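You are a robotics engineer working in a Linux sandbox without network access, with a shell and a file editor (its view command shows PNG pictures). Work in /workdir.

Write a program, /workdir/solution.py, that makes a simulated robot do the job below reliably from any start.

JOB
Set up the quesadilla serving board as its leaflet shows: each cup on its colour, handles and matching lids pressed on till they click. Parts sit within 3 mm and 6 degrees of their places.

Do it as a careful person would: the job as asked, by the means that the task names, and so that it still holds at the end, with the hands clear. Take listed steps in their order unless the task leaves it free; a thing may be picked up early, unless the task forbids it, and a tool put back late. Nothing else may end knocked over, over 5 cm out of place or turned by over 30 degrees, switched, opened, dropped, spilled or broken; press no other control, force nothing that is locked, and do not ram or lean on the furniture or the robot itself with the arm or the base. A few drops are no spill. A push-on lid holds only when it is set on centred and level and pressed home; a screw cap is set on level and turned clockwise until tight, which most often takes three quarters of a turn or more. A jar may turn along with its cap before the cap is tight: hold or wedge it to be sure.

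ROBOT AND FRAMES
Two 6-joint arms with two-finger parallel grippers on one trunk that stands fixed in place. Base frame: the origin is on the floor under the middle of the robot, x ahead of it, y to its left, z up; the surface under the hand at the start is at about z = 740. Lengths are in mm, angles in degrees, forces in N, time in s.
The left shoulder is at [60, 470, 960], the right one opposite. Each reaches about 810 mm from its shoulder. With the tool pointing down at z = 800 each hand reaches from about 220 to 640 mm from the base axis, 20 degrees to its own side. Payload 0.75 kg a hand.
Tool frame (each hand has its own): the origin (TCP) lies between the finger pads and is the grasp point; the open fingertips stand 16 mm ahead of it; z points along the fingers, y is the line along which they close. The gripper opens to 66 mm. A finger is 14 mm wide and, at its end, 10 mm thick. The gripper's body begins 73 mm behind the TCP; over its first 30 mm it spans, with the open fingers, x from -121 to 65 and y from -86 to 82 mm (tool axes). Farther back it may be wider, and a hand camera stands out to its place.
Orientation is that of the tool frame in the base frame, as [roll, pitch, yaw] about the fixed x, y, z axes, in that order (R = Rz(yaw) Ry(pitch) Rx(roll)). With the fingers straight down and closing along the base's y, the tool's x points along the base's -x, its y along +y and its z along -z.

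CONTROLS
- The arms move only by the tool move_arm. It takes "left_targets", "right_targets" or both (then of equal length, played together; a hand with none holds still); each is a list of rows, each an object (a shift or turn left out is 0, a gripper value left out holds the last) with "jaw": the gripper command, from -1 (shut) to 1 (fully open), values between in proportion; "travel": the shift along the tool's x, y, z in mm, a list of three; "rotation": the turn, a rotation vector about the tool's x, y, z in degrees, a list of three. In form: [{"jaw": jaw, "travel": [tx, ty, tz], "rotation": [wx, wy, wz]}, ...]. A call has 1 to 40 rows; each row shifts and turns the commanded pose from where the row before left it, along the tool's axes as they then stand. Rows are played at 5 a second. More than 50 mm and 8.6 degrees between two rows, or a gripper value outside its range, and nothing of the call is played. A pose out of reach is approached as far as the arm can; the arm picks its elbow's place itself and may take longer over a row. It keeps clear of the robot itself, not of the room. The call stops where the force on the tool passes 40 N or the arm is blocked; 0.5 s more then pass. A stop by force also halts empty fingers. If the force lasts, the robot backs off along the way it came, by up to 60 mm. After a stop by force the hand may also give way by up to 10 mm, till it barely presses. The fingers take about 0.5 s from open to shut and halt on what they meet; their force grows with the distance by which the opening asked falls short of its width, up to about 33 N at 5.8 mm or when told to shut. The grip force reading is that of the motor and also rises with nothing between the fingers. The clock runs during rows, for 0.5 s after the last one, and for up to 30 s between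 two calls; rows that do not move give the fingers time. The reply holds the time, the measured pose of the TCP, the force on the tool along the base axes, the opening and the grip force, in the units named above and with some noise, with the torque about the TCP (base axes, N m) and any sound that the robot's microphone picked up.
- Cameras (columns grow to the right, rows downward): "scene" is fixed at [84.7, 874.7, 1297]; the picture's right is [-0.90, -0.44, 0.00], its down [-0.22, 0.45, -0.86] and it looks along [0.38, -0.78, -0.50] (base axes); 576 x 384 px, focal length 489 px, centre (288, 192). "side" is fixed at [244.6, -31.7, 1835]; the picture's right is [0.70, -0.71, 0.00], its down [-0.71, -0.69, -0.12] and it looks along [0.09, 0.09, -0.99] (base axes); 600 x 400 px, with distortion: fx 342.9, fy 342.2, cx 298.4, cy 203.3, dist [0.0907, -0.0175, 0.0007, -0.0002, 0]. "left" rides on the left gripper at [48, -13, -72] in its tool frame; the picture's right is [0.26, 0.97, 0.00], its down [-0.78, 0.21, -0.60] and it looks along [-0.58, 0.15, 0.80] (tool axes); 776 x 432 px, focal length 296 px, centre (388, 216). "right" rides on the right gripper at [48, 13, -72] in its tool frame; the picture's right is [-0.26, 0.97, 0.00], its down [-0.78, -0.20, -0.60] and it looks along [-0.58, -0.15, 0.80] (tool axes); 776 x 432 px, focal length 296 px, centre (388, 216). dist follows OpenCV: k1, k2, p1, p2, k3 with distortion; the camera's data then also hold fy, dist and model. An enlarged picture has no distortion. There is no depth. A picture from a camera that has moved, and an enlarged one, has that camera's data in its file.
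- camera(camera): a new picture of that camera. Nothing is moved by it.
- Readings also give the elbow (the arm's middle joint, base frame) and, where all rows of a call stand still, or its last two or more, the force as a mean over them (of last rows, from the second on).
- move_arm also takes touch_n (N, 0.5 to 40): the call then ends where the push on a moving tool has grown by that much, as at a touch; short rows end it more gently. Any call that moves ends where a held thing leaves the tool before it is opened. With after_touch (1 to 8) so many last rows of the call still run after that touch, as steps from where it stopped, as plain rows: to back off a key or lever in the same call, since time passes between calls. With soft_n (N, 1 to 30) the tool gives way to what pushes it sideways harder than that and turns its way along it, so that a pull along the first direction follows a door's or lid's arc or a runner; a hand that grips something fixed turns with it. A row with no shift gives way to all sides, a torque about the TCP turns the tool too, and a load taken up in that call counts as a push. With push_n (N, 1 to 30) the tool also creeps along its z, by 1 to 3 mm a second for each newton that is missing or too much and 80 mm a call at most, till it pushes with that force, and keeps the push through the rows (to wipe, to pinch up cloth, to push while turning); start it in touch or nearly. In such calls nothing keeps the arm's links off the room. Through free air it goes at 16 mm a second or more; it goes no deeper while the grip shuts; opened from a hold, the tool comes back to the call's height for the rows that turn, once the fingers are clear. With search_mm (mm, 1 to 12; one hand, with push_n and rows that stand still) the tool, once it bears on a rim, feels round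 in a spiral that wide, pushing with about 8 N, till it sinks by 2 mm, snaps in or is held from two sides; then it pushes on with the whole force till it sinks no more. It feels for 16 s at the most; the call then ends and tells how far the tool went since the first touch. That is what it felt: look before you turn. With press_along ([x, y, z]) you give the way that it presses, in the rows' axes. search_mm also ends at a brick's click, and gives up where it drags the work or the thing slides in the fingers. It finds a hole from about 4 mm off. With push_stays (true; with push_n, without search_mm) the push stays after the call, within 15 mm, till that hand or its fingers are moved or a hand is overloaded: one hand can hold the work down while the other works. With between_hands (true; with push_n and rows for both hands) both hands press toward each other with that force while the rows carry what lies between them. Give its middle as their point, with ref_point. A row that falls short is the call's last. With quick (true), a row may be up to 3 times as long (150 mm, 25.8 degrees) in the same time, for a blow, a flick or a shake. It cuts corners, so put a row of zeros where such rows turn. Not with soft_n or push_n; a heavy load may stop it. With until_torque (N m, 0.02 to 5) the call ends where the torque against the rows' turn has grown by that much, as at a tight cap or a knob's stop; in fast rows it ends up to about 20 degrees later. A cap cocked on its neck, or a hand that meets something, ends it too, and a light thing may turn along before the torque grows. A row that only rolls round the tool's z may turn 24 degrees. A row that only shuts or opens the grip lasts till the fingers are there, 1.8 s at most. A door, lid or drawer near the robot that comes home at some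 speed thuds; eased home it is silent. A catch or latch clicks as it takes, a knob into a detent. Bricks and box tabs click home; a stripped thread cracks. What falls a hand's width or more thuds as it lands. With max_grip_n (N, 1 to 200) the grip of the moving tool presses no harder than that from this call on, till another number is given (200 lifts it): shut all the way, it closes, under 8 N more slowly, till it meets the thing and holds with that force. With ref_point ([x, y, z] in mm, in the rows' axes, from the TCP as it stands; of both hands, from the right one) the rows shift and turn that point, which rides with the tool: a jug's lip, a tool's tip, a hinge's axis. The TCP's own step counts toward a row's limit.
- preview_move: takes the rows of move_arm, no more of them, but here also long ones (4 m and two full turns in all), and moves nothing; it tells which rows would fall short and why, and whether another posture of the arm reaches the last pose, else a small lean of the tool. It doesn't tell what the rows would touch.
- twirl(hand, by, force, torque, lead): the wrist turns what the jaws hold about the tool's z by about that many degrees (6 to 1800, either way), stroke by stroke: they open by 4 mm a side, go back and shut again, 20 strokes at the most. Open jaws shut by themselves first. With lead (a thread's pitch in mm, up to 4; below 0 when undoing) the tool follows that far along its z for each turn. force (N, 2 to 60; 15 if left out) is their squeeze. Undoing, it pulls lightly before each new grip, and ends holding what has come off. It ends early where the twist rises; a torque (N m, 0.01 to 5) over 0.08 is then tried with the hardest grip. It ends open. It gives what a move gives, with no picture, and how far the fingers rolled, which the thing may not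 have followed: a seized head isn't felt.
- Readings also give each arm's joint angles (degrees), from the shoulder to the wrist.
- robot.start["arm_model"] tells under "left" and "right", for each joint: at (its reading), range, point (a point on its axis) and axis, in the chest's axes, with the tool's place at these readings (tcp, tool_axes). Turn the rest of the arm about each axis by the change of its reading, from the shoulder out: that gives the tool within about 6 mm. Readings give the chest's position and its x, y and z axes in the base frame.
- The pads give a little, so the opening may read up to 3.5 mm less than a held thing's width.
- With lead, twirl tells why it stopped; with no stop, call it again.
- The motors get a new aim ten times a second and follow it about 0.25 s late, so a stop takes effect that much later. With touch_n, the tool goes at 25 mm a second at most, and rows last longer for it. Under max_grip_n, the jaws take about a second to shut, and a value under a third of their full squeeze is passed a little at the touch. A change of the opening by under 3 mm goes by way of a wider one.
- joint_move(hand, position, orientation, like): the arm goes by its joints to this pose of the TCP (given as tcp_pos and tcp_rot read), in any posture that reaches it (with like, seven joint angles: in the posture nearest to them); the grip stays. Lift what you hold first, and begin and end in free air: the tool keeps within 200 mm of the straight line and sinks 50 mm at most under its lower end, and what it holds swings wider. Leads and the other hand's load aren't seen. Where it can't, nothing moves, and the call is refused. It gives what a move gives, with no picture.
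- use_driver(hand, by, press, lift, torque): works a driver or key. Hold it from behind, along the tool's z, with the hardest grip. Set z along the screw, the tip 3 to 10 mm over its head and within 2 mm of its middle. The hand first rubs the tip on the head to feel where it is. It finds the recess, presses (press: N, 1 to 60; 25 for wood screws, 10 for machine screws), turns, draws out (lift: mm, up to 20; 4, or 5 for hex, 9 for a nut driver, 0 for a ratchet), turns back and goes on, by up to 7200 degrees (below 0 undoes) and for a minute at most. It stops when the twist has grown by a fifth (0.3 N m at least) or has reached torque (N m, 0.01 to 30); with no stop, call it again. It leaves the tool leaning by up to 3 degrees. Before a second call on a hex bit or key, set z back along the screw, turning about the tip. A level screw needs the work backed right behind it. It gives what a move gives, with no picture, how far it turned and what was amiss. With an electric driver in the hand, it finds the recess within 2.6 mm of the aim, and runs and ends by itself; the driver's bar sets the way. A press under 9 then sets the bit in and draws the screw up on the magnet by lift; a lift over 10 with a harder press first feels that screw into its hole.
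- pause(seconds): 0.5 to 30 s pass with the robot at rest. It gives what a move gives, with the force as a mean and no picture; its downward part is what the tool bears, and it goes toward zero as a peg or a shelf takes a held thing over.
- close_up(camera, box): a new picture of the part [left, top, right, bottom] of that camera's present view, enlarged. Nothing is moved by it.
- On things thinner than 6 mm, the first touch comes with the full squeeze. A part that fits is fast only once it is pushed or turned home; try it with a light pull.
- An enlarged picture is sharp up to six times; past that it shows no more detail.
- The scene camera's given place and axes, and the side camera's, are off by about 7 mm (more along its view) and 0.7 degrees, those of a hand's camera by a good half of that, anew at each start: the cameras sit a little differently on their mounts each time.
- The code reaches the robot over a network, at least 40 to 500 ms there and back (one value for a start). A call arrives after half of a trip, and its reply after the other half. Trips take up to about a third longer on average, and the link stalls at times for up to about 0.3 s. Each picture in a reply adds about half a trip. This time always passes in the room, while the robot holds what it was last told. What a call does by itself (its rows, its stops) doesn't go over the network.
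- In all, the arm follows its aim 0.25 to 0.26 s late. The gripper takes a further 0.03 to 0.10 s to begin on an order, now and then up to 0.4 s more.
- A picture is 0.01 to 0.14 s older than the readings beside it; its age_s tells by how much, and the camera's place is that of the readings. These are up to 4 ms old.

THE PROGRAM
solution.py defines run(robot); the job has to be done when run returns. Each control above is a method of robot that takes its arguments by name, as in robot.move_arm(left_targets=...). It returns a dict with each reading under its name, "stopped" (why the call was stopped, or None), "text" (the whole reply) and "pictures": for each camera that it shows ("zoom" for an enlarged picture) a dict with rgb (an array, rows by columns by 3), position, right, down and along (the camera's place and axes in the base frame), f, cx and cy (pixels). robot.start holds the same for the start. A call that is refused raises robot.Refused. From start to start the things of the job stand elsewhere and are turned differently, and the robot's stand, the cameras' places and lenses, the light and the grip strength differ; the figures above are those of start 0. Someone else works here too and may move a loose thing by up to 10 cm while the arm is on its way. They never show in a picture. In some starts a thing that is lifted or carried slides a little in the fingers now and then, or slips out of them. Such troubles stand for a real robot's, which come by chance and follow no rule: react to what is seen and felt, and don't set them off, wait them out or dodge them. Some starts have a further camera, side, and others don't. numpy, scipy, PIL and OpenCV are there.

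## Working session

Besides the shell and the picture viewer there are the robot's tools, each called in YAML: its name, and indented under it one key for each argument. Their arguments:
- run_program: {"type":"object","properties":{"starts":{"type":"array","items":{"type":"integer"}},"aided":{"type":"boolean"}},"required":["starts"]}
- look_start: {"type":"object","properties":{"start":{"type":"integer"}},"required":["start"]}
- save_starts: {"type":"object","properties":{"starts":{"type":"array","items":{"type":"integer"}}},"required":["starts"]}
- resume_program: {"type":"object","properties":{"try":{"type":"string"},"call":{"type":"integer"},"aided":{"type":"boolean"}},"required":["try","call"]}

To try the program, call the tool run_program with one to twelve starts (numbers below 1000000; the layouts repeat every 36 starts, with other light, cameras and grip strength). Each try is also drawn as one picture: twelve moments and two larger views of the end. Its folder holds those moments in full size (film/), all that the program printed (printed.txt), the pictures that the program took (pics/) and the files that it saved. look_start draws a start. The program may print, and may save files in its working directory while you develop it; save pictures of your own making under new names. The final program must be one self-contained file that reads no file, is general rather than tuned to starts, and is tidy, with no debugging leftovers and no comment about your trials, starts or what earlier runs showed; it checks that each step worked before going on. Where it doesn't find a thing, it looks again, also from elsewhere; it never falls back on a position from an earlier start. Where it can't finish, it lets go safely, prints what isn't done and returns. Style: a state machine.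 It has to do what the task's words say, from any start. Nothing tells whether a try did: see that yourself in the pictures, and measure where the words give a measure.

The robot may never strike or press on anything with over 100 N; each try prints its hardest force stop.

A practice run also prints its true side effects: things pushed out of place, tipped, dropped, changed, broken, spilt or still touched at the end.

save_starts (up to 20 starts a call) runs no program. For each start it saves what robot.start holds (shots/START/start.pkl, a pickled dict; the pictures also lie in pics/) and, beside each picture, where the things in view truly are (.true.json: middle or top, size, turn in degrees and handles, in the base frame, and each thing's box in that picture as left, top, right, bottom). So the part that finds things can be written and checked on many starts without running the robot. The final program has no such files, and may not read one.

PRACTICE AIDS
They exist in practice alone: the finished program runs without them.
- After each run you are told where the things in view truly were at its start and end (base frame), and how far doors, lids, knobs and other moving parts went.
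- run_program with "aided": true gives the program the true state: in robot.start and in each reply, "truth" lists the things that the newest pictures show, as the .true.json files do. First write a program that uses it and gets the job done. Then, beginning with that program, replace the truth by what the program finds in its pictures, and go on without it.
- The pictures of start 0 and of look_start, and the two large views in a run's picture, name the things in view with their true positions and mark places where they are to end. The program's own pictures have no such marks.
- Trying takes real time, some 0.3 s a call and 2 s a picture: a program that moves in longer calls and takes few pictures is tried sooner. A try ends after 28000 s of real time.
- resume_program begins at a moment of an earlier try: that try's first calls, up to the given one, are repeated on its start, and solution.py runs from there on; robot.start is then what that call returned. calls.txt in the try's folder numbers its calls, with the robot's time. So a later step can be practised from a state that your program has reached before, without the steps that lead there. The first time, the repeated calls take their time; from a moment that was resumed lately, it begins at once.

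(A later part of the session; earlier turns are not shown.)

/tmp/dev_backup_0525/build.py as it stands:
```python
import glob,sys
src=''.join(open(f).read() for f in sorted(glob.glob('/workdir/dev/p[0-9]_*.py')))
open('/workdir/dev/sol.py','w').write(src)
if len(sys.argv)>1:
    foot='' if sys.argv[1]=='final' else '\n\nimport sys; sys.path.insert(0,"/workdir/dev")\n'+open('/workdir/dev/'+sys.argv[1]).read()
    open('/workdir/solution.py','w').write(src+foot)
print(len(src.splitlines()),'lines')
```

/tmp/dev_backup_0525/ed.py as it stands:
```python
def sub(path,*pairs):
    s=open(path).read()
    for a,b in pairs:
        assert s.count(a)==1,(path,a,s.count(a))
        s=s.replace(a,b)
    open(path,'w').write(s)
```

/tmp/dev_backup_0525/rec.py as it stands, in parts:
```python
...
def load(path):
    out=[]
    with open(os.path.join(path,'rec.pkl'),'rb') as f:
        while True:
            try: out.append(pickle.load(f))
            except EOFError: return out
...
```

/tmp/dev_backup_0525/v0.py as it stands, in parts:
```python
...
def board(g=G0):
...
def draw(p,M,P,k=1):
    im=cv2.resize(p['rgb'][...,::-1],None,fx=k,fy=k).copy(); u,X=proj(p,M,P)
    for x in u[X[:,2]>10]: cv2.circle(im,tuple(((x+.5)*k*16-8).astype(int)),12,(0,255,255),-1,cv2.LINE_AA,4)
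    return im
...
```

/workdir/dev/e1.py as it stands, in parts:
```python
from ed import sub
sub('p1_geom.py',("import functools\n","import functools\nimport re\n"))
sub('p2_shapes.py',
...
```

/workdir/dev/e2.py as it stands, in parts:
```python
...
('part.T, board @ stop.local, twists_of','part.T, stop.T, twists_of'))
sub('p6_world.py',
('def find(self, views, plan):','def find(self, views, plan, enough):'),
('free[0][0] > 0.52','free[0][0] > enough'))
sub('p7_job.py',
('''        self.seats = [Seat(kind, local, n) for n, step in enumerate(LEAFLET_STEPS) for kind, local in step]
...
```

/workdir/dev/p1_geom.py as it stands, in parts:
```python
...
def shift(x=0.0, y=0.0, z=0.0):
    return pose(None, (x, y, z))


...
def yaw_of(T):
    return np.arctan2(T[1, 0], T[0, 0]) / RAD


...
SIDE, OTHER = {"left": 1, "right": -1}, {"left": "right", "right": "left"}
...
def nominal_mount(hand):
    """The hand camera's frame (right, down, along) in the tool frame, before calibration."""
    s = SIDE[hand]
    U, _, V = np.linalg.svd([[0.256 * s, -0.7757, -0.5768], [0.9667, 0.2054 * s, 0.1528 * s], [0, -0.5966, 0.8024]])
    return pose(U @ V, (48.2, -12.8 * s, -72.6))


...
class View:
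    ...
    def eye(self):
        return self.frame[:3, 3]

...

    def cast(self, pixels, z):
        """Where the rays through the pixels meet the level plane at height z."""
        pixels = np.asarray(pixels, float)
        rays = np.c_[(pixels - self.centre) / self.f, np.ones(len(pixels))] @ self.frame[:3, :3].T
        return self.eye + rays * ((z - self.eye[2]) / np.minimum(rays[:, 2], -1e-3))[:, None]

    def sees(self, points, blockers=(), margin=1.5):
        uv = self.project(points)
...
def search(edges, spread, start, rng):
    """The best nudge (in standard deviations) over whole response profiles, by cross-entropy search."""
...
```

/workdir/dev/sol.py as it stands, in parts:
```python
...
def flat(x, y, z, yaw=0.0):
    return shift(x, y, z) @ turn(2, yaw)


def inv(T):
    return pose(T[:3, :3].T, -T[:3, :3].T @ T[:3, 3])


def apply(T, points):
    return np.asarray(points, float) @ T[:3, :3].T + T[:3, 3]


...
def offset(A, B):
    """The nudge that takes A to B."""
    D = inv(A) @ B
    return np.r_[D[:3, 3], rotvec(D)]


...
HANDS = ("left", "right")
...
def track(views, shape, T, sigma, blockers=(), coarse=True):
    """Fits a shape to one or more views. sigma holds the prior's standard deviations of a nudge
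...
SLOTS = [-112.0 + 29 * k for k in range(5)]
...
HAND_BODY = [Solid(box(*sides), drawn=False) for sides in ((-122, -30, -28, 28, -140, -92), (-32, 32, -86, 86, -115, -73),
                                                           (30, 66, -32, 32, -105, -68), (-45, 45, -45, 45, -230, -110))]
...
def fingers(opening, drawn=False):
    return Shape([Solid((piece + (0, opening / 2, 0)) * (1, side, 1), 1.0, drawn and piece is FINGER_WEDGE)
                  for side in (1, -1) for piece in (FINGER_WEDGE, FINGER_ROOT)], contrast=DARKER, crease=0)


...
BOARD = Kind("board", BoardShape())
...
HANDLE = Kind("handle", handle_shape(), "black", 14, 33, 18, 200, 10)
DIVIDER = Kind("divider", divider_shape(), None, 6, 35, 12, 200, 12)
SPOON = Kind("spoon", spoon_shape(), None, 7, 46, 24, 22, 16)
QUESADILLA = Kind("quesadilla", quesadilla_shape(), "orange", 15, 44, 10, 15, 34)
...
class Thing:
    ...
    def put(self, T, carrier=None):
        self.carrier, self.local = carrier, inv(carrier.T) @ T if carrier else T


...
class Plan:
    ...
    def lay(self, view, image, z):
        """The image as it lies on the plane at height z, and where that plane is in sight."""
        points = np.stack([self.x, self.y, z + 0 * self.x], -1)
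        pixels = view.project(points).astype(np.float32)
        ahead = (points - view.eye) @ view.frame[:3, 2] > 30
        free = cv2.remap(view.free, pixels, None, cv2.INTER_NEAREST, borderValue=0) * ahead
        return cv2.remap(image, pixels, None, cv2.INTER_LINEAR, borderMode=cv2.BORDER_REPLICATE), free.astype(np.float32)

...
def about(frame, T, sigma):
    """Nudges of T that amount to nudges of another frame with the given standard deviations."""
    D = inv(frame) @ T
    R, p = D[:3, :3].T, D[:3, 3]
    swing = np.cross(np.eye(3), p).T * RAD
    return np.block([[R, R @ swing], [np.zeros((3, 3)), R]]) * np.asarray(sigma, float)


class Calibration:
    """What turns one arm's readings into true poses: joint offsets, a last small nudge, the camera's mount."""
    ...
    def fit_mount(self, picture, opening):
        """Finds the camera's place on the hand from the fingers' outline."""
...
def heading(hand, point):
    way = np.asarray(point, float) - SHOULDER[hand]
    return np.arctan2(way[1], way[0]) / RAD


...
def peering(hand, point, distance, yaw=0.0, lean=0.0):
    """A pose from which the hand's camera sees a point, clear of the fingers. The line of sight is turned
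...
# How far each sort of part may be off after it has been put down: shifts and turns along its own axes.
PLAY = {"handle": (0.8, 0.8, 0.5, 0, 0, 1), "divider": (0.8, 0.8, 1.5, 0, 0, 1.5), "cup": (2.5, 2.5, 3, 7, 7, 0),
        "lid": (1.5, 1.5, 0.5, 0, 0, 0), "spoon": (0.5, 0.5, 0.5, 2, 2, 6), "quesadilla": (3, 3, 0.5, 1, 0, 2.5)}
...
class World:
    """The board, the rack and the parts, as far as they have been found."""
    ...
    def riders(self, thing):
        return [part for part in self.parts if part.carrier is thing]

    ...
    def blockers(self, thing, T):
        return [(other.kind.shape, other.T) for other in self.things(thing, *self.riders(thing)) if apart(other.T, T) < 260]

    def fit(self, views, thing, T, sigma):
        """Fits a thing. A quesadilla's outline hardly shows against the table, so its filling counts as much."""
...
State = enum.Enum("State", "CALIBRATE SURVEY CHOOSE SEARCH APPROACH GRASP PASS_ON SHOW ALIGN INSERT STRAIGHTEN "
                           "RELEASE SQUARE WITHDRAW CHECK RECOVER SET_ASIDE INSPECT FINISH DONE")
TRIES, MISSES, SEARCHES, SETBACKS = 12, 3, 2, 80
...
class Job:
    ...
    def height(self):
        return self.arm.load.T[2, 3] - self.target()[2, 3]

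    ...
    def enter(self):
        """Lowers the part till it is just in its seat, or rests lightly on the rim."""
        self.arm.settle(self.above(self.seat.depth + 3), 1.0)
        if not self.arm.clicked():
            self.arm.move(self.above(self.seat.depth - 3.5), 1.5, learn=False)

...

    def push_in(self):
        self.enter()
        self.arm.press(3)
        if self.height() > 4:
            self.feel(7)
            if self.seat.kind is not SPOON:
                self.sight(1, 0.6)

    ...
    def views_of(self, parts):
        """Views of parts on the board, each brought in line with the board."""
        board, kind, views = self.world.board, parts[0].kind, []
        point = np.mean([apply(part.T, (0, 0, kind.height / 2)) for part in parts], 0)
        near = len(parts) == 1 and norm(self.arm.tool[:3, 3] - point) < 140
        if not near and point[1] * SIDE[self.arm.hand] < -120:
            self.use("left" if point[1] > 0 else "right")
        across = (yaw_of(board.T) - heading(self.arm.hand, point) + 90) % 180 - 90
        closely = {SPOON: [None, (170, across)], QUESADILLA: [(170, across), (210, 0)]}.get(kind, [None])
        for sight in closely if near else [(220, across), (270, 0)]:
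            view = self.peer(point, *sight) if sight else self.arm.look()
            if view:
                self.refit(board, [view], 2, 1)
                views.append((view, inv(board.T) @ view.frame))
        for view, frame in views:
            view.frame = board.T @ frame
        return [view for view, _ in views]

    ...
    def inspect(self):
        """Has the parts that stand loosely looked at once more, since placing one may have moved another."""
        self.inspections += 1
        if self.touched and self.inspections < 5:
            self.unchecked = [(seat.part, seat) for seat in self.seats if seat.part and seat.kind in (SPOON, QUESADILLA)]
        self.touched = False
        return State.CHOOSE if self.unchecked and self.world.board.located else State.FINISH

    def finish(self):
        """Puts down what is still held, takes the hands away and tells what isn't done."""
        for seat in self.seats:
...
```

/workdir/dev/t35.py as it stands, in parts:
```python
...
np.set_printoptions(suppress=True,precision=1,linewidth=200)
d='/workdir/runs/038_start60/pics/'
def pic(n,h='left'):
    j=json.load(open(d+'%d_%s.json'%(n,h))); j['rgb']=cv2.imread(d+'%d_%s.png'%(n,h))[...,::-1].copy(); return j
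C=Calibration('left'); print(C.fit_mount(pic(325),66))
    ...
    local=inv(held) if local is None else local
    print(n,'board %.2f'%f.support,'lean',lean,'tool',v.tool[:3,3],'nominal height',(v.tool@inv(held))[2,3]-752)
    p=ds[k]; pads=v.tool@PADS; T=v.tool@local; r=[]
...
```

View /tmp/m.png

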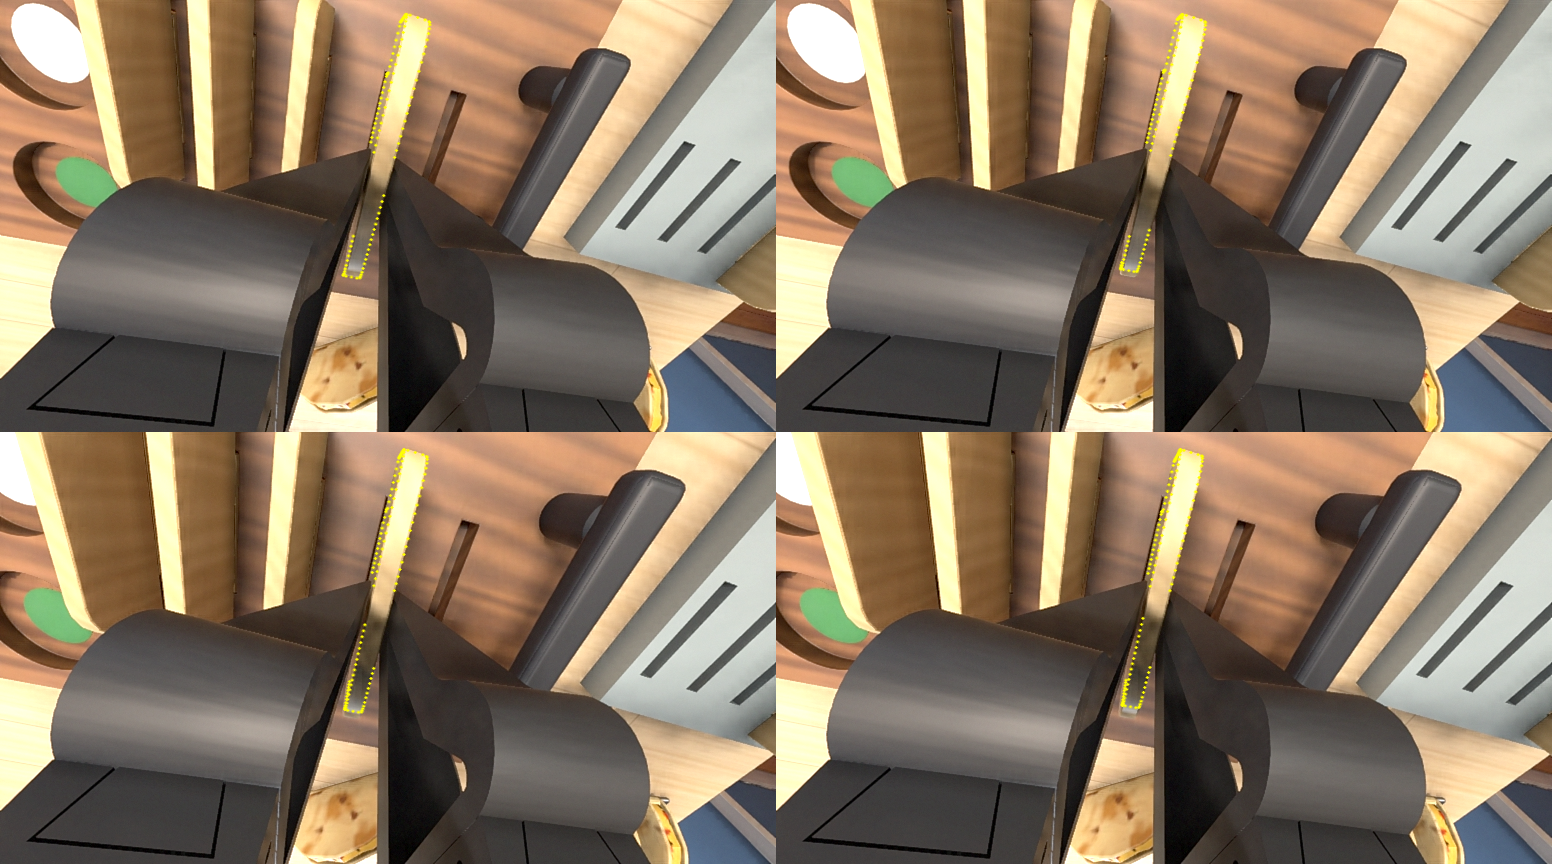

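```bash
cd /workdir/dev; cat > t36.py <<'EOF'
import glob,re,numpy as np,collections
H=collections.defaultdict(list)
for d in sorted(glob.glob('/workdir/runs/03[1-7]_*')):
    try: L=open(d+'/log.txt').read().split('\n')
    except: continue
    kind=None;felt=False;fits=[];inins=False
    for l in L:
        m=re.match(r'\d+ ===== (?:\w+ )??(handle|divider|cup|lid|spoon|quesadilla) from',l)
        if m: kind=m.group(1); relay='RELAY' in l
        if '-- INSERT' in l: felt=False; fits=[]; inins=True
        if 'search_mm' in l: felt=True; went=re.findall(r'went: (\[.*?\])',l)
        if felt and re.match(r'\d+ fit \d+ (\w+ )?'+str(kind),l): fits.append((float(re.findall(r'sup (\S+)',l)[0]),float(re.findall(r'd \[(.*?)\]',l)[0].split()[2])))
        m=re.search(r'RELEASE height (\S+)',l)
        if inins and (m or '!! INSERT' in l):
            inins=False
            if m: H[kind,felt].append(float(m.group(1)))
            if kind in('divider','cup') and felt and (not m or float(m.group(1))>1.2 or len(fits)>1 and fits[1][0]>fits[0][0]+.1): print(d[-12:],l.split()[0],kind,'relay'*relay,m and m.group(1),went,fits)
for k,v in sorted(H.items()): print(k,len(v),np.percentile(v,[0,5,50,95,100]).round(1))
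EOF
python t36.py
```

```text
/031_start31 230 divider  -1.3 ['[0.0, 0.5, -10.4]'] [(0.82, -1.4), (0.97, -4.8)]
/031_start33 328 divider  None ['[0.4, 1.3, -3.9]'] [(0.82, -0.1), (0.86, 0.4)]
/031_start33 353 divider  None ['[-5.8, 2.2, -5.6]'] [(0.68, -0.3), (0.82, 0.3)]
032_start152 327 cup  None ['[1.1, 2.1, -9.0]'] [(0.39, 0.6), (0.5, 0.0)]
032_start153 242 divider  None ['[-5.6, -0.5, -5.4]'] [(0.74, -0.4), (0.77, -2.5)]
033_start148 190 divider  None ['[-2.2, -0.9, -4.9]'] [(0.74, -0.2), (0.86, 0.9)]
033_start150 184 divider  4.0 ['[-6.2, 1.5, -6.8]'] [(0.84, -0.4), (0.88, -1.3)]
033_start151 127 divider  None ['[-6.6, -0.8, -4.8]'] [(0.8, -0.6), (0.87, -2.3)]
033_start154 202 divider  -1.3 ['[-0.1, 2.2, -1.8]'] [(0.71, -1.4), (0.92, -5.6)]
033_start158 266 divider  None ['[1.1, -1.5, -0.3]'] [(0.85, -0.0), (0.85, 0.2)]
036_start133 185 divider  None ['[-9.0, 1.9, -4.6]'] [(0.74, -0.2), (0.86, 0.9)]
036_start133 383 cup  None ['[2.8, 0.4, -5.4]'] [(0.32, 4.3), (0.38, 4.6)]
036_start160 159 divider  1.6 ['[-0.5, 1.0, -10.9]'] [(0.94, -0.7), (0.97, -2.0)]
036_start163 351 divider  None ['[-2.7, -0.8, -5.3]'] [(0.77, 1.0), (0.82, 2.1)]
036_start163 402 divider  None ['[-4.5, 1.3, -6.4]'] [(0.75, 1.2), (0.84, 2.8)]
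037_start127 159 divider  2.6 ['[-2.2, -1.4, -1.1]'] [(0.76, -0.6), (0.76, -2.0)]
/037_start53 239 divider  0.5 ['[2.0, 3.5, -9.8]'] [(0.83, 0.5), (0.93, 1.9)]
/037_start55 308 divider  None ['[-5.8, 0.7, -5.7]'] [(0.73, 0.0), (0.81, 0.3)]
('cup', False) 102 [-2.3 -1.7 -0.3  1.4  2.5]
('cup', True) 20 [-1.6 -1.4 -0.6  0.7  1.2]
('divider', False) 126 [-2.  -1.8 -0.7  2.5  3.9]
('divider', True) 95 [-4.4 -2.5 -1.3  1.   4. ]
('handle', False) 19 [-0.3 -0.   0.8  1.7  2.1]
('handle', True) 80 [-2.7 -1.   0.2  1.2  1.6]
('lid', True) 120 [-2.5 -0.9  0.4  2.   2.3]
('quesadilla', False) 203 [-2.2 -1.2  0.4  1.7  2.6]
('spoon', False) 120 [-2.3 -1.1  0.   2.2  6.4]
('spoon', True) 34 [-6.  -4.6 -1.   1.7  4.8]
```

```bash
cd /workdir/dev; cat > t37.py <<'EOF'
from sol import *; import json, dbg, sol as S
np.set_printoptions(suppress=True,precision=1,linewidth=200)
d='/workdir/runs/038_start60/pics/'
def pic(n,h='left'):
    j=json.load(open(d+'%d_%s.json'%(n,h))); j['rgb']=cv2.imread(d+'%d_%s.png'%(n,h))[...,::-1].copy(); return j
Cs={h:Calibration(h) for h in HANDS}; Cs['left'].fit_mount(pic(325),66); Cs['right'].fit_mount(pic(386,'right'),66)
B=flat(388,59,764,-87); ims=[]
W=World(); W.board.put(B); ds=[p for p in W.parts if p.kind is DIVIDER]
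for i in range(5): ds[i].carrier,ds[i].local=W.board,flat(SLOTS[i],0,-12,90)
for p,u in zip([p for p in W.parts if p.kind is HANDLE],(-143,143)): p.carrier,p.local=W.board,flat(u,0,0,90)
def view(n,h='left'):
    C=Cs[h]; v=C.view(pic(n,h),fingers(66))
    f=track([v],BOARD.shape,B,about(v.tool,B,[8,8,8,2.5,2.5,2.5]),[(p.kind.shape,p.T) for p in W.riders(W.board)]); v.frame=B@inv(f.T)@v.frame
    v.tool=v.frame@inv(C.mount); v.blockers=[(fingers(66),v.tool)]; print(n,'board %.2f'%f.support,apply(inv(B),v.eye)); return v
V={n:view(n) for n in (325,355,233,264,751,753,790)}
for k,ns in ((1,(753,)),(1,(790,)),(1,(325,790)),(1,(355,790)),(2,(753,)),(0,(790,)),(0,(355,790)),(3,(355,)),(4,(355,))):
    p=ds[k]; print(k,ns)
    sg=np.array((0.8,0.8,1.5,0,1.5,1.5))
    for name,T,s in (('narrow',p.T,sg),('wide',p.T,3*sg)):
        f=W.fit([V[n] for n in ns],p,T,s); print('   ',name,'%.2f'%f.support,round(f.seen),offset(p.T,f.T))
        if k==1 and ns==(790,): ims.append(dbg.draw(S,V[790],[(p.kind.shape,f.T,W.blockers(p,f.T))]))
cv2.imwrite('/tmp/m.png',cv2.resize(np.hstack([i[:200,300:600] for i in ims]),None,fx=2.5,fy=2.5))
EOF
python t37.py
```

```text
325 board 0.84 [-80.8 -28.8 189. ]
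355 board 0.86 [-102.8  -42.5  176.2]
233 board 0.83 [  9.  -28.2 182.4]
264 board 0.80 [-23.6 -45.6 178.2]
751 board 0.39 [-12.7   5.2 197.6]
753 board 0.38 [-24.   -3.1 241.5]
790 board 0.44 [-45.    3.6 236. ]
1 (753,)
    narrow 0.59 53 [0.6 2.5 3.1 0.  0.2 2.4]
    wide 0.64 53 [1.8 2.2 4.4 0.  0.9 2.6]
1 (790,)
    narrow 0.71 77 [ 0.1  2.1  2.   0.  -0.6  2.1]
    wide 0.75 78 [1.7 1.5 5.4 0.  1.1 2.5]
1 (325, 790)
    narrow 0.64 164 [ 0.4  1.1  3.5 -0.   0.1  1. ]
    wide 0.82 164 [ 2.8  0.9  8.  -0.  -3.3  1. ]
1 (355, 790)
    narrow 0.52 162 [ 0.2  0.7  5.  -0.  -1.1 -0.3]
    wide 0.80 165 [ 3.8  0.9  8.2  0.  -7.8  0.5]
2 (753,)
    narrow 0.90 61 [ 0.  -0.   0.  -0.  -0.2 -0.4]
    wide 0.90 62 [ 0.5 -0.   0.  -0.  -1.  -0.5]
0 (790,)
    narrow 0.75 52 [ 0.5  0.8  1.  -0.  -0.  -0.6]
    wide 0.80 46 [ 1.6  0.8  1.4  0.  -2.1 -2. ]
0 (355, 790)
    narrow 0.82 132 [ 0.1  1.  -0.1  0.   0.6 -0. ]
    wide 0.83 132 [-0.7  1.1 -0.2  0.   2.   0.2]
3 (355,)
    narrow 0.99 42 [ 0.   0.2 -0.4 -0.   0.   0. ]
    wide 0.99 42 [ 0.   0.2 -0.4 -0.  -0.   0. ]
4 (355,)
    narrow 0.85 51 [ 0.5  0.4  0.1 -0.   0.4  0.3]
    wide 0.84 52 [ 0.5  0.4  0.1 -0.   0.4  0.3]
```

View /tmp/m.png

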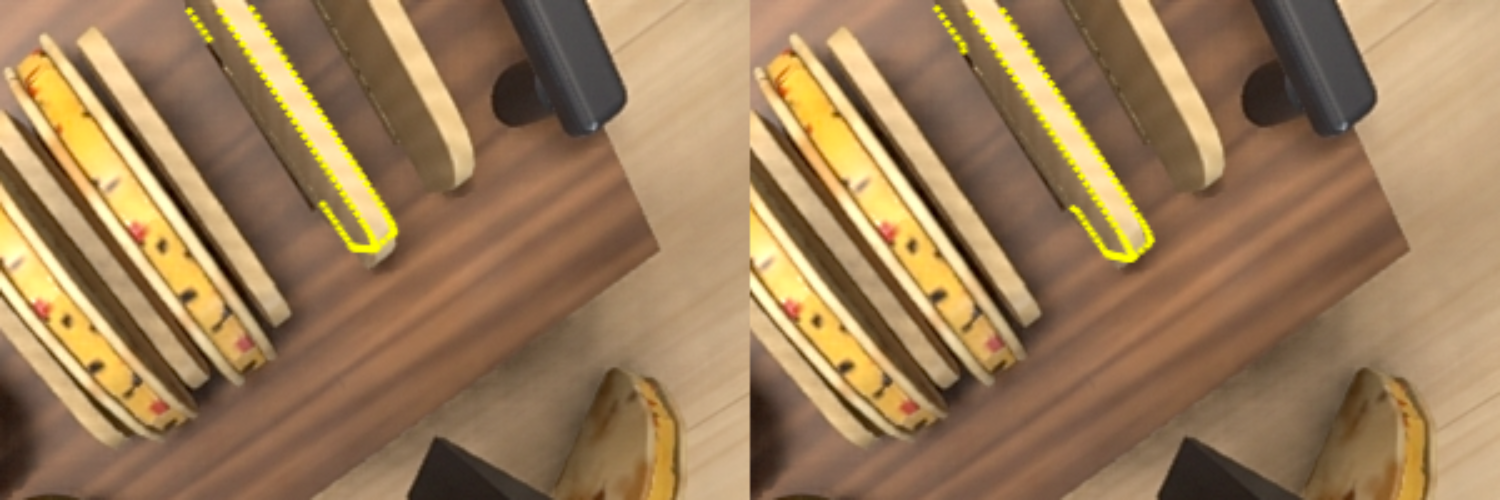

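```bash
cd /workdir/dev; grep -n "\.cast(" *.py | head -5; cat > e.py <<'EOF'
from ed import sub
sub('p1_geom.py',('''    def cast(self, pixels, z):
        """Where the rays through the pixels meet the level plane at height z."""
        pixels = np.asarray(pixels, float)
        rays = np.c_[(pixels - self.centre) / self.f, np.ones(len(pixels))] @ self.frame[:3, :3].T
        return self.eye + rays * ((z - self.eye[2]) / np.minimum(rays[:, 2], -1e-3))[:, None]

''',''))
sub('p6_world.py',('"divider": (0.8, 0.8, 1.5, 0, 0, 1.5)','"divider": (0.8, 0.8, 1.5, 0, 1.5, 1.5)'))
sub('p7_job.py',('''    def push_in(self):
        self.enter()''','''    def push_in(self):
        """If the hand has sunk only after feeling round, a picture has to show that the part went down with it."""
        self.enter()'''),
('''            if self.seat.kind is not SPOON:
                self.sight(1, 0.6)''','''            if self.seat.kind is not SPOON and self.height() < 4:
                self.sight(1, 0.6)'''),
('''        """Views of parts on the board, each brought in line with the board."""''',
 '''        """Views of parts on the board, each brought in line with the board. Only a slanted one shows a divider's height."""'''),
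('''        closely = {SPOON: [None, (170, across)], QUESADILLA: [(170, across), (210, 0)]}.get(kind, [None])
        for sight in closely if near else [(220, across), (270, 0)]:''',
'''        closely = {DIVIDER: [None, (190, across, 25)], SPOON: [None, (170, across)], QUESADILLA: [(170, across), (210, 0)]}
        for sight in closely.get(kind, [None]) if near else [(220, across), (270, 0)]:'''),
('''        """Has the parts that stand loosely looked at once more, since placing one may have moved another."""
        self.inspections += 1
''','''        """Has the parts that stand loosely looked at once more, since placing one may have moved another.
        Before that, seats that were given up get another chance, since what was in their way may have gone."""
        self.inspections += 1
        given_up = [seat for seat in self.seats if not seat.part and seat.tries >= TRIES]
        if given_up and self.inspections == 1:
            for seat in given_up:
                seat.tries = TRIES // 2
            return State.CHOOSE
'''))
EOF
python e.py; python build.py x1.py; cat > t38.py <<'EOF'
from sol import *; import pickle
L=pickle.load(open('/tmp/lay.pkl','rb')); lo=[];none=0
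for k,(things,_) in L.items():
  for dx,dy in ((0,0),(-80,0),(80,0),(0,90),(0,-90)):
    B=shift(dx,dy)@things[0][1]
    for u in SLOTS:
        p=apply(B,(u,0,11))
        for hand in HANDS:
            if p[1]*SIDE[hand]<-70: continue
            across=(yaw_of(B)-heading(hand,p)+90)%180-90; T=peering(hand,p,190,across,25)
            if T is None: none+=1; print(k,dx,dy,hand,p.round()); continue
            pts=apply(T,np.vstack([fingers(66).corners]+[s.corners for s in HAND_BODY])); e=apply(inv(B),(T@nominal_mount(hand))[:3,3])
            lo.append((pts[:,2].min(),np.degrees(np.arctan2(abs(e[0]-u),e[2]-34))))
print(none,len(lo),np.percentile(lo,[0,5,50,100],axis=0))
EOF
python t38.py | tail -20
```

```text
t10.py:5:    xs=[R.by[n-2],R.by[n]]; views=[R.view(s) for s in xs]; W,allt=R.world(xs[1]); v=views[1]; x,y=v.cast([v.centre+(0,-70)],740)[0,:2]
t11.py:13:            v=R.view(c); x,y=v.cast([v.centre+(0,-70)],740)[0,:2]; sets.append(([a,c],Plan(max(x-260,200),min(x+260,780),y-260,y+260,3.),c))
2271 lines
0 1246 [[849.96043873  28.28879463]
 [863.9395788   28.28879463]
 [867.8586709   28.28879463]
 [867.8586709   46.0448369 ]]
```

run_program:
  starts: [67,68,69,70,71,96,194,183]

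```text
start 67: the program ran to its end; ended at 1299 s after 720 calls; force stops 0; side effects: none; picture: runs/039_start67/film.png
truly, at the start (base frame, mm): serving board middle [393.0, 26.0, 757.0], turned -90.0 degrees; divider middle [390.0, 355.0, 769.0], turned -97.0 degrees; divider middle [386.0, 325.0, 769.0], turned -97.0 degrees; divider middle [382.0, 296.0, 769.0], turned -97.0 degrees; divider middle [379.0, 266.0, 769.0], turned -97.0 degrees; divider middle [375.0, 236.0, 769.0], turned -97.0 degrees; dip spoon middle [310.0, 356.0, 786.0], turned -97.0 degrees; dip spoon middle [303.0, 306.0, 786.0], turned -97.0 degrees; dip spoon middle [297.0, 256.0, 786.0], turned -97.0 degrees; toasted quesadilla middle [562.0, 343.0, 770.0], turned -74.0 degrees; toasted quesadilla middle [571.0, 310.0, 770.0], turned -74.0 degrees; toasted quesadilla middle [554.0, 26.0, 766.0], turned 33.0 degrees; toasted quesadilla middle [645.0, 129.0, 766.0], turned 5.0 degrees; salsa cup middle [478.0, -369.0, 757.0], turned -164.0 degrees; sour cream cup middle [607.0, -241.0, 757.0], turned 114.0 degrees; guacamole cup middle [364.0, -204.0, 757.0], turned -24.0 degrees
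truly, at the end (base frame, mm): serving board middle [393.0, 27.0, 757.0], turned -90.0 degrees; divider middle [395.0, 139.0, 775.0], turned -90.0 degrees; divider middle [393.0, 51.0, 775.0], turned -90.0 degrees; divider middle [394.0, 81.0, 775.0], turned -90.0 degrees; divider middle [394.0, 110.0, 775.0], turned -90.0 degrees; divider middle [394.0, 22.0, 775.0], turned -90.0 degrees; dip spoon middle [456.0, -78.0, 790.0], turned -90.0 degrees; dip spoon middle [392.0, -78.0, 790.0], turned -91.0 degrees; dip spoon middle [329.0, -78.0, 790.0], turned -89.0 degrees; toasted quesadilla middle [392.0, 37.0, 790.0], turned -90.0 degrees; toasted quesadilla middle [392.0, 67.0, 790.0], turned -90.0 degrees; toasted quesadilla middle [393.0, 124.0, 790.0], turned 89.0 degrees; toasted quesadilla middle [393.0, 95.0, 790.0], turned 89.0 degrees; salsa cup middle [330.0, -26.0, 772.0], turned -116.0 degrees; sour cream cup middle [393.0, -27.0, 772.0], turned 129.0 degrees; guacamole cup middle [456.0, -27.0, 772.0], turned 53.0 degrees
720 720 calls 1125

start 68: the program ran to its end; ended at 1318 s after 775 calls; force stops 0; side effects: none; picture: runs/039_start68/film.png
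truly, at the start (base frame, mm): serving board middle [397.0, 21.0, 757.0], turned -90.0 degrees; divider middle [416.0, 330.0, 769.0], turned -91.0 degrees; divider middle [415.0, 300.0, 769.0], turned -91.0 degrees; divider middle [415.0, 270.0, 769.0], turned -91.0 degrees; divider middle [414.0, 240.0, 769.0], turned -91.0 degrees; divider middle [413.0, 210.0, 769.0], turned -91.0 degrees; dip spoon middle [336.0, 322.0, 786.0], turned -91.0 degrees; dip spoon middle [335.0, 272.0, 786.0], turned -91.0 degrees; dip spoon middle [334.0, 222.0, 786.0], turned -91.0 degrees; toasted quesadilla middle [556.0, 360.0, 770.0], turned -92.0 degrees; toasted quesadilla middle [555.0, 326.0, 770.0], turned -92.0 degrees; toasted quesadilla middle [554.0, 292.0, 770.0], turned -92.0 degrees; toasted quesadilla middle [577.0, 157.0, 766.0], turned 159.0 degrees; salsa cup middle [456.0, -277.0, 757.0], turned -170.0 degrees; sour cream cup middle [551.0, -416.0, 757.0], turned -159.0 degrees; guacamole cup middle [477.0, -199.0, 757.0], turned 71.0 degrees
truly, at the end (base frame, mm): serving board middle [397.0, 21.0, 757.0], turned -90.0 degrees; divider middle [398.0, 46.0, 775.0], turned -90.0 degrees; divider middle [398.0, 75.0, 775.0], turned -90.0 degrees; divider middle [398.0, 104.0, 775.0], turned -90.0 degrees; divider middle [398.0, 17.0, 775.0], turned -90.0 degrees; divider middle [397.0, 133.0, 775.0], turned -90.0 degrees; dip spoon middle [460.0, -83.0, 790.0], turned -90.0 degrees; dip spoon middle [398.0, -84.0, 790.0], turned -90.0 degrees; dip spoon middle [335.0, -83.0, 790.0], turned -91.0 degrees; toasted quesadilla middle [396.0, 90.0, 790.0], turned -90.0 degrees; toasted quesadilla middle [396.0, 60.0, 790.0], turned -90.0 degrees; toasted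 quesadilla middle [398.0, 32.0, 790.0], turned -90.0 degrees; toasted quesadilla middle [396.0, 119.0, 790.0], turned -90.0 degrees; salsa cup middle [335.0, -32.0, 772.0], turned -140.0 degrees; sour cream cup middle [398.0, -32.0, 772.0], turned -114.0 degrees; guacamole cup middle [460.0, -32.0, 772.0], turned 132.0 degrees
478 ALIGN: the spoon seems to have moved in the fingers
536 ALIGN: the spoon seems to have moved in the fingers
775 775 calls 1119

start 69: the program ran to its end; ended at 1420 s after 768 calls; force stops 0; side effects: none; picture: runs/039_start69/film.png
truly, at the start (base frame, mm): serving board middle [386.0, -25.0, 757.0], turned -89.0 degrees; divider middle [386.0, 289.0, 769.0], turned -88.0 degrees; divider middle [387.0, 259.0, 769.0], turned -88.0 degrees; divider middle [387.0, 229.0, 769.0], turned -88.0 degrees; divider middle [388.0, 199.0, 769.0], turned -88.0 degrees; divider middle [389.0, 169.0, 769.0], turned -88.0 degrees; dip spoon middle [306.0, 276.0, 786.0], turned -88.0 degrees; dip spoon middle [307.0, 226.0, 786.0], turned -88.0 degrees; dip spoon middle [309.0, 176.0, 786.0], turned -88.0 degrees; toasted quesadilla middle [564.0, 302.0, 770.0], turned -90.0 degrees; toasted quesadilla middle [538.0, 76.0, 766.0], turned 0.0 degrees; toasted quesadilla middle [620.0, 83.0, 766.0], turned -24.0 degrees; toasted quesadilla middle [564.0, 200.0, 770.0], turned -90.0 degrees; salsa cup middle [396.0, -300.0, 757.0], turned 110.0 degrees; sour cream cup middle [482.0, -295.0, 757.0], turned 148.0 degrees; guacamole cup middle [287.0, -470.0, 757.0], turned 154.0 degrees
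truly, at the end (base frame, mm): serving board middle [386.0, -26.0, 757.0], turned -89.0 degrees; divider middle [386.0, -30.0, 775.0], turned 91.0 degrees; divider middle [386.0, 28.0, 775.0], turned -89.0 degrees; divider middle [385.0, 57.0, 775.0], turned -89.0 degrees; divider middle [386.0, -1.0, 775.0], turned -89.0 degrees; divider middle [385.0, 87.0, 775.0], turned -89.0 degrees; dip spoon middle [388.0, -130.0, 790.0], turned -89.0 degrees; dip spoon middle [324.0, -131.0, 790.0], turned -89.0 degrees; dip spoon middle [451.0, -129.0, 790.0], turned -91.0 degrees; toasted quesadilla middle [385.0, -15.0, 790.0], turned -89.0 degrees; toasted quesadilla middle [384.0, 44.0, 790.0], turned 90.0 degrees; toasted quesadilla middle [384.0, 72.0, 790.0], turned 90.0 degrees; toasted quesadilla middle [385.0, 14.0, 790.0], turned -89.0 degrees; salsa cup middle [324.0, -80.0, 772.0], turned 142.0 degrees; sour cream cup middle [387.0, -78.0, 772.0], turned 147.0 degrees; guacamole cup middle [450.0, -77.0, 772.0], turned 141.0 degrees
768 768 calls 1164

start 70: the program ran to its end; ended at 1271 s after 696 calls; force stops 0; side effects: none; picture: runs/039_start70/film.png
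truly, at the start (base frame, mm): serving board middle [380.0, 13.0, 757.0], turned -86.0 degrees; divider middle [380.0, 331.0, 769.0], turned -94.0 degrees; divider middle [378.0, 301.0, 769.0], turned -94.0 degrees; divider middle [376.0, 271.0, 769.0], turned -94.0 degrees; divider middle [374.0, 241.0, 769.0], turned -94.0 degrees; divider middle [372.0, 212.0, 769.0], turned -94.0 degrees; dip spoon middle [300.0, 327.0, 786.0], turned -94.0 degrees; dip spoon middle [296.0, 277.0, 786.0], turned -94.0 degrees; dip spoon middle [293.0, 227.0, 786.0], turned -94.0 degrees; toasted quesadilla middle [468.0, 321.0, 766.0], turned 174.0 degrees; toasted quesadilla middle [550.0, 302.0, 770.0], turned -90.0 degrees; toasted quesadilla middle [550.0, 268.0, 770.0], turned -90.0 degrees; toasted quesadilla middle [652.0, 204.0, 766.0], turned -8.0 degrees; salsa cup middle [466.0, -222.0, 757.0], turned -92.0 degrees; sour cream cup middle [445.0, -300.0, 757.0], turned 107.0 degrees; guacamole cup middle [351.0, -205.0, 757.0], turned -6.0 degrees
truly, at the end (base frame, mm): serving board middle [380.0, 13.0, 757.0], turned -86.0 degrees; divider middle [372.0, 125.0, 775.0], turned -86.0 degrees; divider middle [378.0, 38.0, 775.0], turned -86.0 degrees; divider middle [376.0, 67.0, 775.0], turned -86.0 degrees; divider middle [374.0, 96.0, 775.0], turned -86.0 degrees; divider middle [380.0, 9.0, 775.0], turned -86.0 degrees; dip spoon middle [451.0, -87.0, 790.0], turned -86.0 degrees; dip spoon middle [388.0, -91.0, 790.0], turned -86.0 degrees; dip spoon middle [324.0, -96.0, 790.0], turned -86.0 degrees; toasted quesadilla middle [378.0, 23.0, 790.0], turned -85.0 degrees; toasted quesadilla middle [376.0, 52.0, 790.0], turned -85.0 degrees; toasted quesadilla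 middle [374.0, 81.0, 790.0], turned -86.0 degrees; toasted quesadilla middle [371.0, 110.0, 790.0], turned -85.0 degrees; salsa cup middle [322.0, -46.0, 772.0], turned -58.0 degrees; sour cream cup middle [384.0, -39.0, 772.0], turned 37.0 degrees; guacamole cup middle [447.0, -35.0, 772.0], turned 74.0 degrees
503 ALIGN: the spoon seems to have moved in the fingers
696 696 calls 1070

start 71: the program ran to its end; ended at 1713 s after 890 calls; force stops 0; side effects: none; picture: runs/039_start71/film.png
truly, at the start (base frame, mm): serving board middle [385.0, -78.0, 757.0], turned -92.0 degrees; divider middle [421.0, 244.0, 769.0], turned -103.0 degrees; divider middle [414.0, 215.0, 769.0], turned -103.0 degrees; divider middle [407.0, 185.0, 769.0], turned -103.0 degrees; divider middle [401.0, 156.0, 769.0], turned -103.0 degrees; divider middle [394.0, 127.0, 769.0], turned -103.0 degrees; dip spoon middle [341.0, 252.0, 786.0], turned -103.0 degrees; dip spoon middle [330.0, 203.0, 786.0], turned -103.0 degrees; dip spoon middle [318.0, 155.0, 786.0], turned -103.0 degrees; toasted quesadilla middle [541.0, 246.0, 770.0], turned -92.0 degrees; toasted quesadilla middle [540.0, 212.0, 770.0], turned -92.0 degrees; toasted quesadilla middle [612.0, 13.0, 766.0], turned -12.0 degrees; toasted quesadilla middle [634.0, 159.0, 766.0], turned 9.0 degrees; salsa cup middle [500.0, -299.0, 757.0], turned 70.0 degrees; sour cream cup middle [645.0, -307.0, 757.0], turned -144.0 degrees; guacamole cup middle [389.0, -312.0, 757.0], turned 45.0 degrees
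truly, at the end (base frame, mm): serving board middle [385.0, -78.0, 757.0], turned -92.0 degrees; divider middle [385.0, -83.0, 775.0], turned 88.0 degrees; divider middle [385.0, -54.0, 775.0], turned 88.0 degrees; divider middle [386.0, -25.0, 775.0], turned 88.0 degrees; divider middle [388.0, 4.0, 775.0], turned -92.0 degrees; divider middle [388.0, 34.0, 775.0], turned -92.0 degrees; dip spoon middle [382.0, -184.0, 790.0], turned -92.0 degrees; dip spoon middle [320.0, -182.0, 790.0], turned -91.0 degrees; dip spoon middle [445.0, -186.0, 790.0], turned -91.0 degrees; toasted quesadilla middle [387.0, -39.0, 790.0], turned -92.0 degrees; toasted quesadilla middle [385.0, -68.0, 790.0], turned -92.0 degrees; toasted quesadilla middle [386.0, -9.0, 790.0], turned -91.0 degrees; toasted quesadilla middle [389.0, 18.0, 790.0], turned 89.0 degrees; salsa cup middle [322.0, -130.0, 772.0], turned 116.0 degrees; sour cream cup middle [384.0, -131.0, 772.0], turned -28.0 degrees; guacamole cup middle [447.0, -133.0, 772.0], turned 43.0 degrees
546 INSERT: the spoon does not go down into its place
571 INSERT: the spoon does not go down into its place
643 GRASP: the hand does not get to the quesadilla
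816 ALIGN: the quesadilla seems to have moved in the fingers
890 890 calls 1371

start 96: the program ran to its end; ended at 1726 s after 768 calls; force stops 0; side effects: none; picture: runs/039_start96/film.png
truly, at the start (base frame, mm): serving board middle [388.0, 59.0, 757.0], turned -87.0 degrees; divider middle [373.0, 410.0, 769.0], turned -90.0 degrees; divider middle [374.0, 380.0, 769.0], turned -90.0 degrees; divider middle [374.0, 350.0, 769.0], turned -90.0 degrees; divider middle [374.0, 320.0, 769.0], turned -90.0 degrees; divider middle [374.0, 290.0, 769.0], turned -90.0 degrees; dip spoon middle [294.0, 399.0, 786.0], turned -90.0 degrees; dip spoon middle [294.0, 349.0, 786.0], turned -90.0 degrees; dip spoon middle [294.0, 299.0, 786.0], turned -90.0 degrees; toasted quesadilla middle [541.0, 397.0, 770.0], turned -80.0 degrees; toasted quesadilla middle [547.0, 363.0, 770.0], turned -80.0 degrees; toasted quesadilla middle [724.0, 329.0, 766.0], turned -8.0 degrees; toasted quesadilla middle [554.0, 170.0, 766.0], turned -139.0 degrees; salsa cup middle [564.0, -248.0, 757.0], turned 107.0 degrees; sour cream cup middle [379.0, -176.0, 757.0], turned 54.0 degrees; guacamole cup middle [549.0, 25.0, 757.0], turned -173.0 degrees
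truly, at the end (base frame, mm): serving board middle [388.0, 58.0, 757.0], turned -88.0 degrees; divider middle [385.0, 141.0, 775.0], turned -88.0 degrees; divider middle [384.0, 170.0, 775.0], turned -88.0 degrees; divider middle [386.0, 111.0, 775.0], turned -88.0 degrees; divider middle [387.0, 83.0, 775.0], turned -88.0 degrees; divider middle [389.0, 53.0, 775.0], turned -88.0 degrees; dip spoon middle [455.0, -45.0, 790.0], turned -89.0 degrees; dip spoon middle [330.0, -49.0, 790.0], turned -87.0 degrees; dip spoon middle [393.0, -47.0, 790.0], turned -88.0 degrees; toasted quesadilla middle [386.0, 68.0, 790.0], turned -88.0 degrees; toasted quesadilla middle [385.0, 97.0, 790.0], turned -88.0 degrees; toasted quesadilla middle [384.0, 154.0, 790.0], turned 92.0 degrees; toasted quesadilla middle [385.0, 127.0, 790.0], turned -88.0 degrees; salsa cup middle [327.0, 0.0, 772.0], turned 139.0 degrees; sour cream cup middle [391.0, 5.0, 772.0], turned 100.0 degrees; guacamole cup middle [454.0, 7.0, 772.0], turned -156.0 degrees
338 GRASP: the right arm did not get there: stopped in row 6 (right hand): the held thing left the tool; the commanded pose is now the measured one
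768 768 calls 1309

start 194: the program ran to its end; ended at 1758 s after 930 calls; force stops 0; side effects: none; picture: runs/039_start194/film.png
truly, at the start (base frame, mm): serving board middle [396.0, 14.0, 757.0], turned 94.0 degrees; divider middle [373.0, 336.0, 769.0], turned -86.0 degrees; divider middle [375.0, 307.0, 769.0], turned -86.0 degrees; divider middle [377.0, 277.0, 769.0], turned -86.0 degrees; divider middle [379.0, 247.0, 769.0], turned -86.0 degrees; divider middle [382.0, 217.0, 769.0], turned -86.0 degrees; dip spoon middle [294.0, 321.0, 786.0], turned -86.0 degrees; dip spoon middle [297.0, 271.0, 786.0], turned -86.0 degrees; dip spoon middle [301.0, 221.0, 786.0], turned -86.0 degrees; toasted quesadilla middle [581.0, 306.0, 770.0], turned -86.0 degrees; toasted quesadilla middle [584.0, 272.0, 770.0], turned -86.0 degrees; toasted quesadilla middle [518.0, 372.0, 766.0], turned -78.0 degrees; toasted quesadilla middle [589.0, 205.0, 770.0], turned -86.0 degrees; salsa cup middle [406.0, -203.0, 757.0], turned 82.0 degrees; sour cream cup middle [526.0, -267.0, 757.0], turned 162.0 degrees; guacamole cup middle [316.0, -218.0, 757.0], turned 101.0 degrees
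truly, at the end (base frame, mm): serving board middle [394.0, 10.0, 757.0], turned 94.0 degrees; divider middle [401.0, -101.0, 775.0], turned 94.0 degrees; divider middle [399.0, -72.0, 775.0], turned 94.0 degrees; divider middle [398.0, -44.0, 775.0], turned 94.0 degrees; divider middle [395.0, -15.0, 775.0], turned 94.0 degrees; divider middle [393.0, 14.0, 775.0], turned -86.0 degrees; dip spoon middle [388.0, 115.0, 790.0], turned 93.0 degrees; dip spoon middle [325.0, 111.0, 790.0], turned 93.0 degrees; dip spoon middle [451.0, 119.0, 790.0], turned 94.0 degrees; toasted quesadilla middle [399.0, -87.0, 790.0], turned 94.0 degrees; toasted quesadilla middle [398.0, -58.0, 790.0], turned 94.0 degrees; toasted quesadilla middle [396.0, -29.0, 790.0], turned 94.0 degrees; toasted quesadilla middle [395.0, 0.0, 790.0], turned -87.0 degrees; salsa cup middle [454.0, 69.0, 772.0], turned 12.0 degrees; sour cream cup middle [391.0, 65.0, 772.0], turned 152.0 degrees; guacamole cup middle [329.0, 60.0, 772.0], turned 46.0 degrees
930 930 calls 1375

start 183: the program ran to its end; ended at 1686 s after 928 calls; force stops 0; side effects: none; picture: runs/039_start183/film.png
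truly, at the start (base frame, mm): serving board middle [395.0, -80.0, 757.0], turned -90.0 degrees; divider middle [392.0, 251.0, 769.0], turned -87.0 degrees; divider middle [394.0, 221.0, 769.0], turned -87.0 degrees; divider middle [396.0, 191.0, 769.0], turned -87.0 degrees; divider middle [397.0, 161.0, 769.0], turned -87.0 degrees; divider middle [399.0, 131.0, 769.0], turned -87.0 degrees; dip spoon middle [313.0, 236.0, 786.0], turned -87.0 degrees; dip spoon middle [316.0, 186.0, 786.0], turned -87.0 degrees; dip spoon middle [319.0, 136.0, 786.0], turned -87.0 degrees; toasted quesadilla middle [570.0, -40.0, 766.0], turned -28.0 degrees; toasted quesadilla middle [663.0, 225.0, 766.0], turned -140.0 degrees; toasted quesadilla middle [515.0, 173.0, 770.0], turned -95.0 degrees; toasted quesadilla middle [587.0, 60.0, 766.0], turned -62.0 degrees; salsa cup middle [459.0, -341.0, 757.0], turned 105.0 degrees; sour cream cup middle [595.0, -172.0, 757.0], turned -111.0 degrees; guacamole cup middle [305.0, -281.0, 757.0], turned -7.0 degrees
truly, at the end (base frame, mm): serving board middle [394.0, -83.0, 757.0], turned -90.0 degrees; divider middle [394.0, -86.0, 775.0], turned -90.0 degrees; divider middle [394.0, -58.0, 775.0], turned 90.0 degrees; divider middle [394.0, -29.0, 775.0], turned 91.0 degrees; divider middle [394.0, 0.0, 775.0], turned -90.0 degrees; divider middle [394.0, 29.0, 775.0], turned -90.0 degrees; dip spoon middle [394.0, -188.0, 790.0], turned -89.0 degrees; dip spoon middle [331.0, -189.0, 790.0], turned -89.0 degrees; dip spoon middle [457.0, -187.0, 790.0], turned -89.0 degrees; toasted quesadilla middle [393.0, -15.0, 790.0], turned 91.0 degrees; toasted quesadilla middle [392.0, 16.0, 790.0], turned -89.0 degrees; toasted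 quesadilla middle [394.0, -73.0, 790.0], turned 91.0 degrees; toasted quesadilla middle [394.0, -44.0, 790.0], turned -89.0 degrees; salsa cup middle [332.0, -136.0, 772.0], turned 140.0 degrees; sour cream cup middle [395.0, -137.0, 772.0], turned -6.0 degrees; guacamole cup middle [458.0, -135.0, 772.0], turned -21.0 degrees
287 APPROACH: the red cup is not where it was
928 928 calls 1323
```

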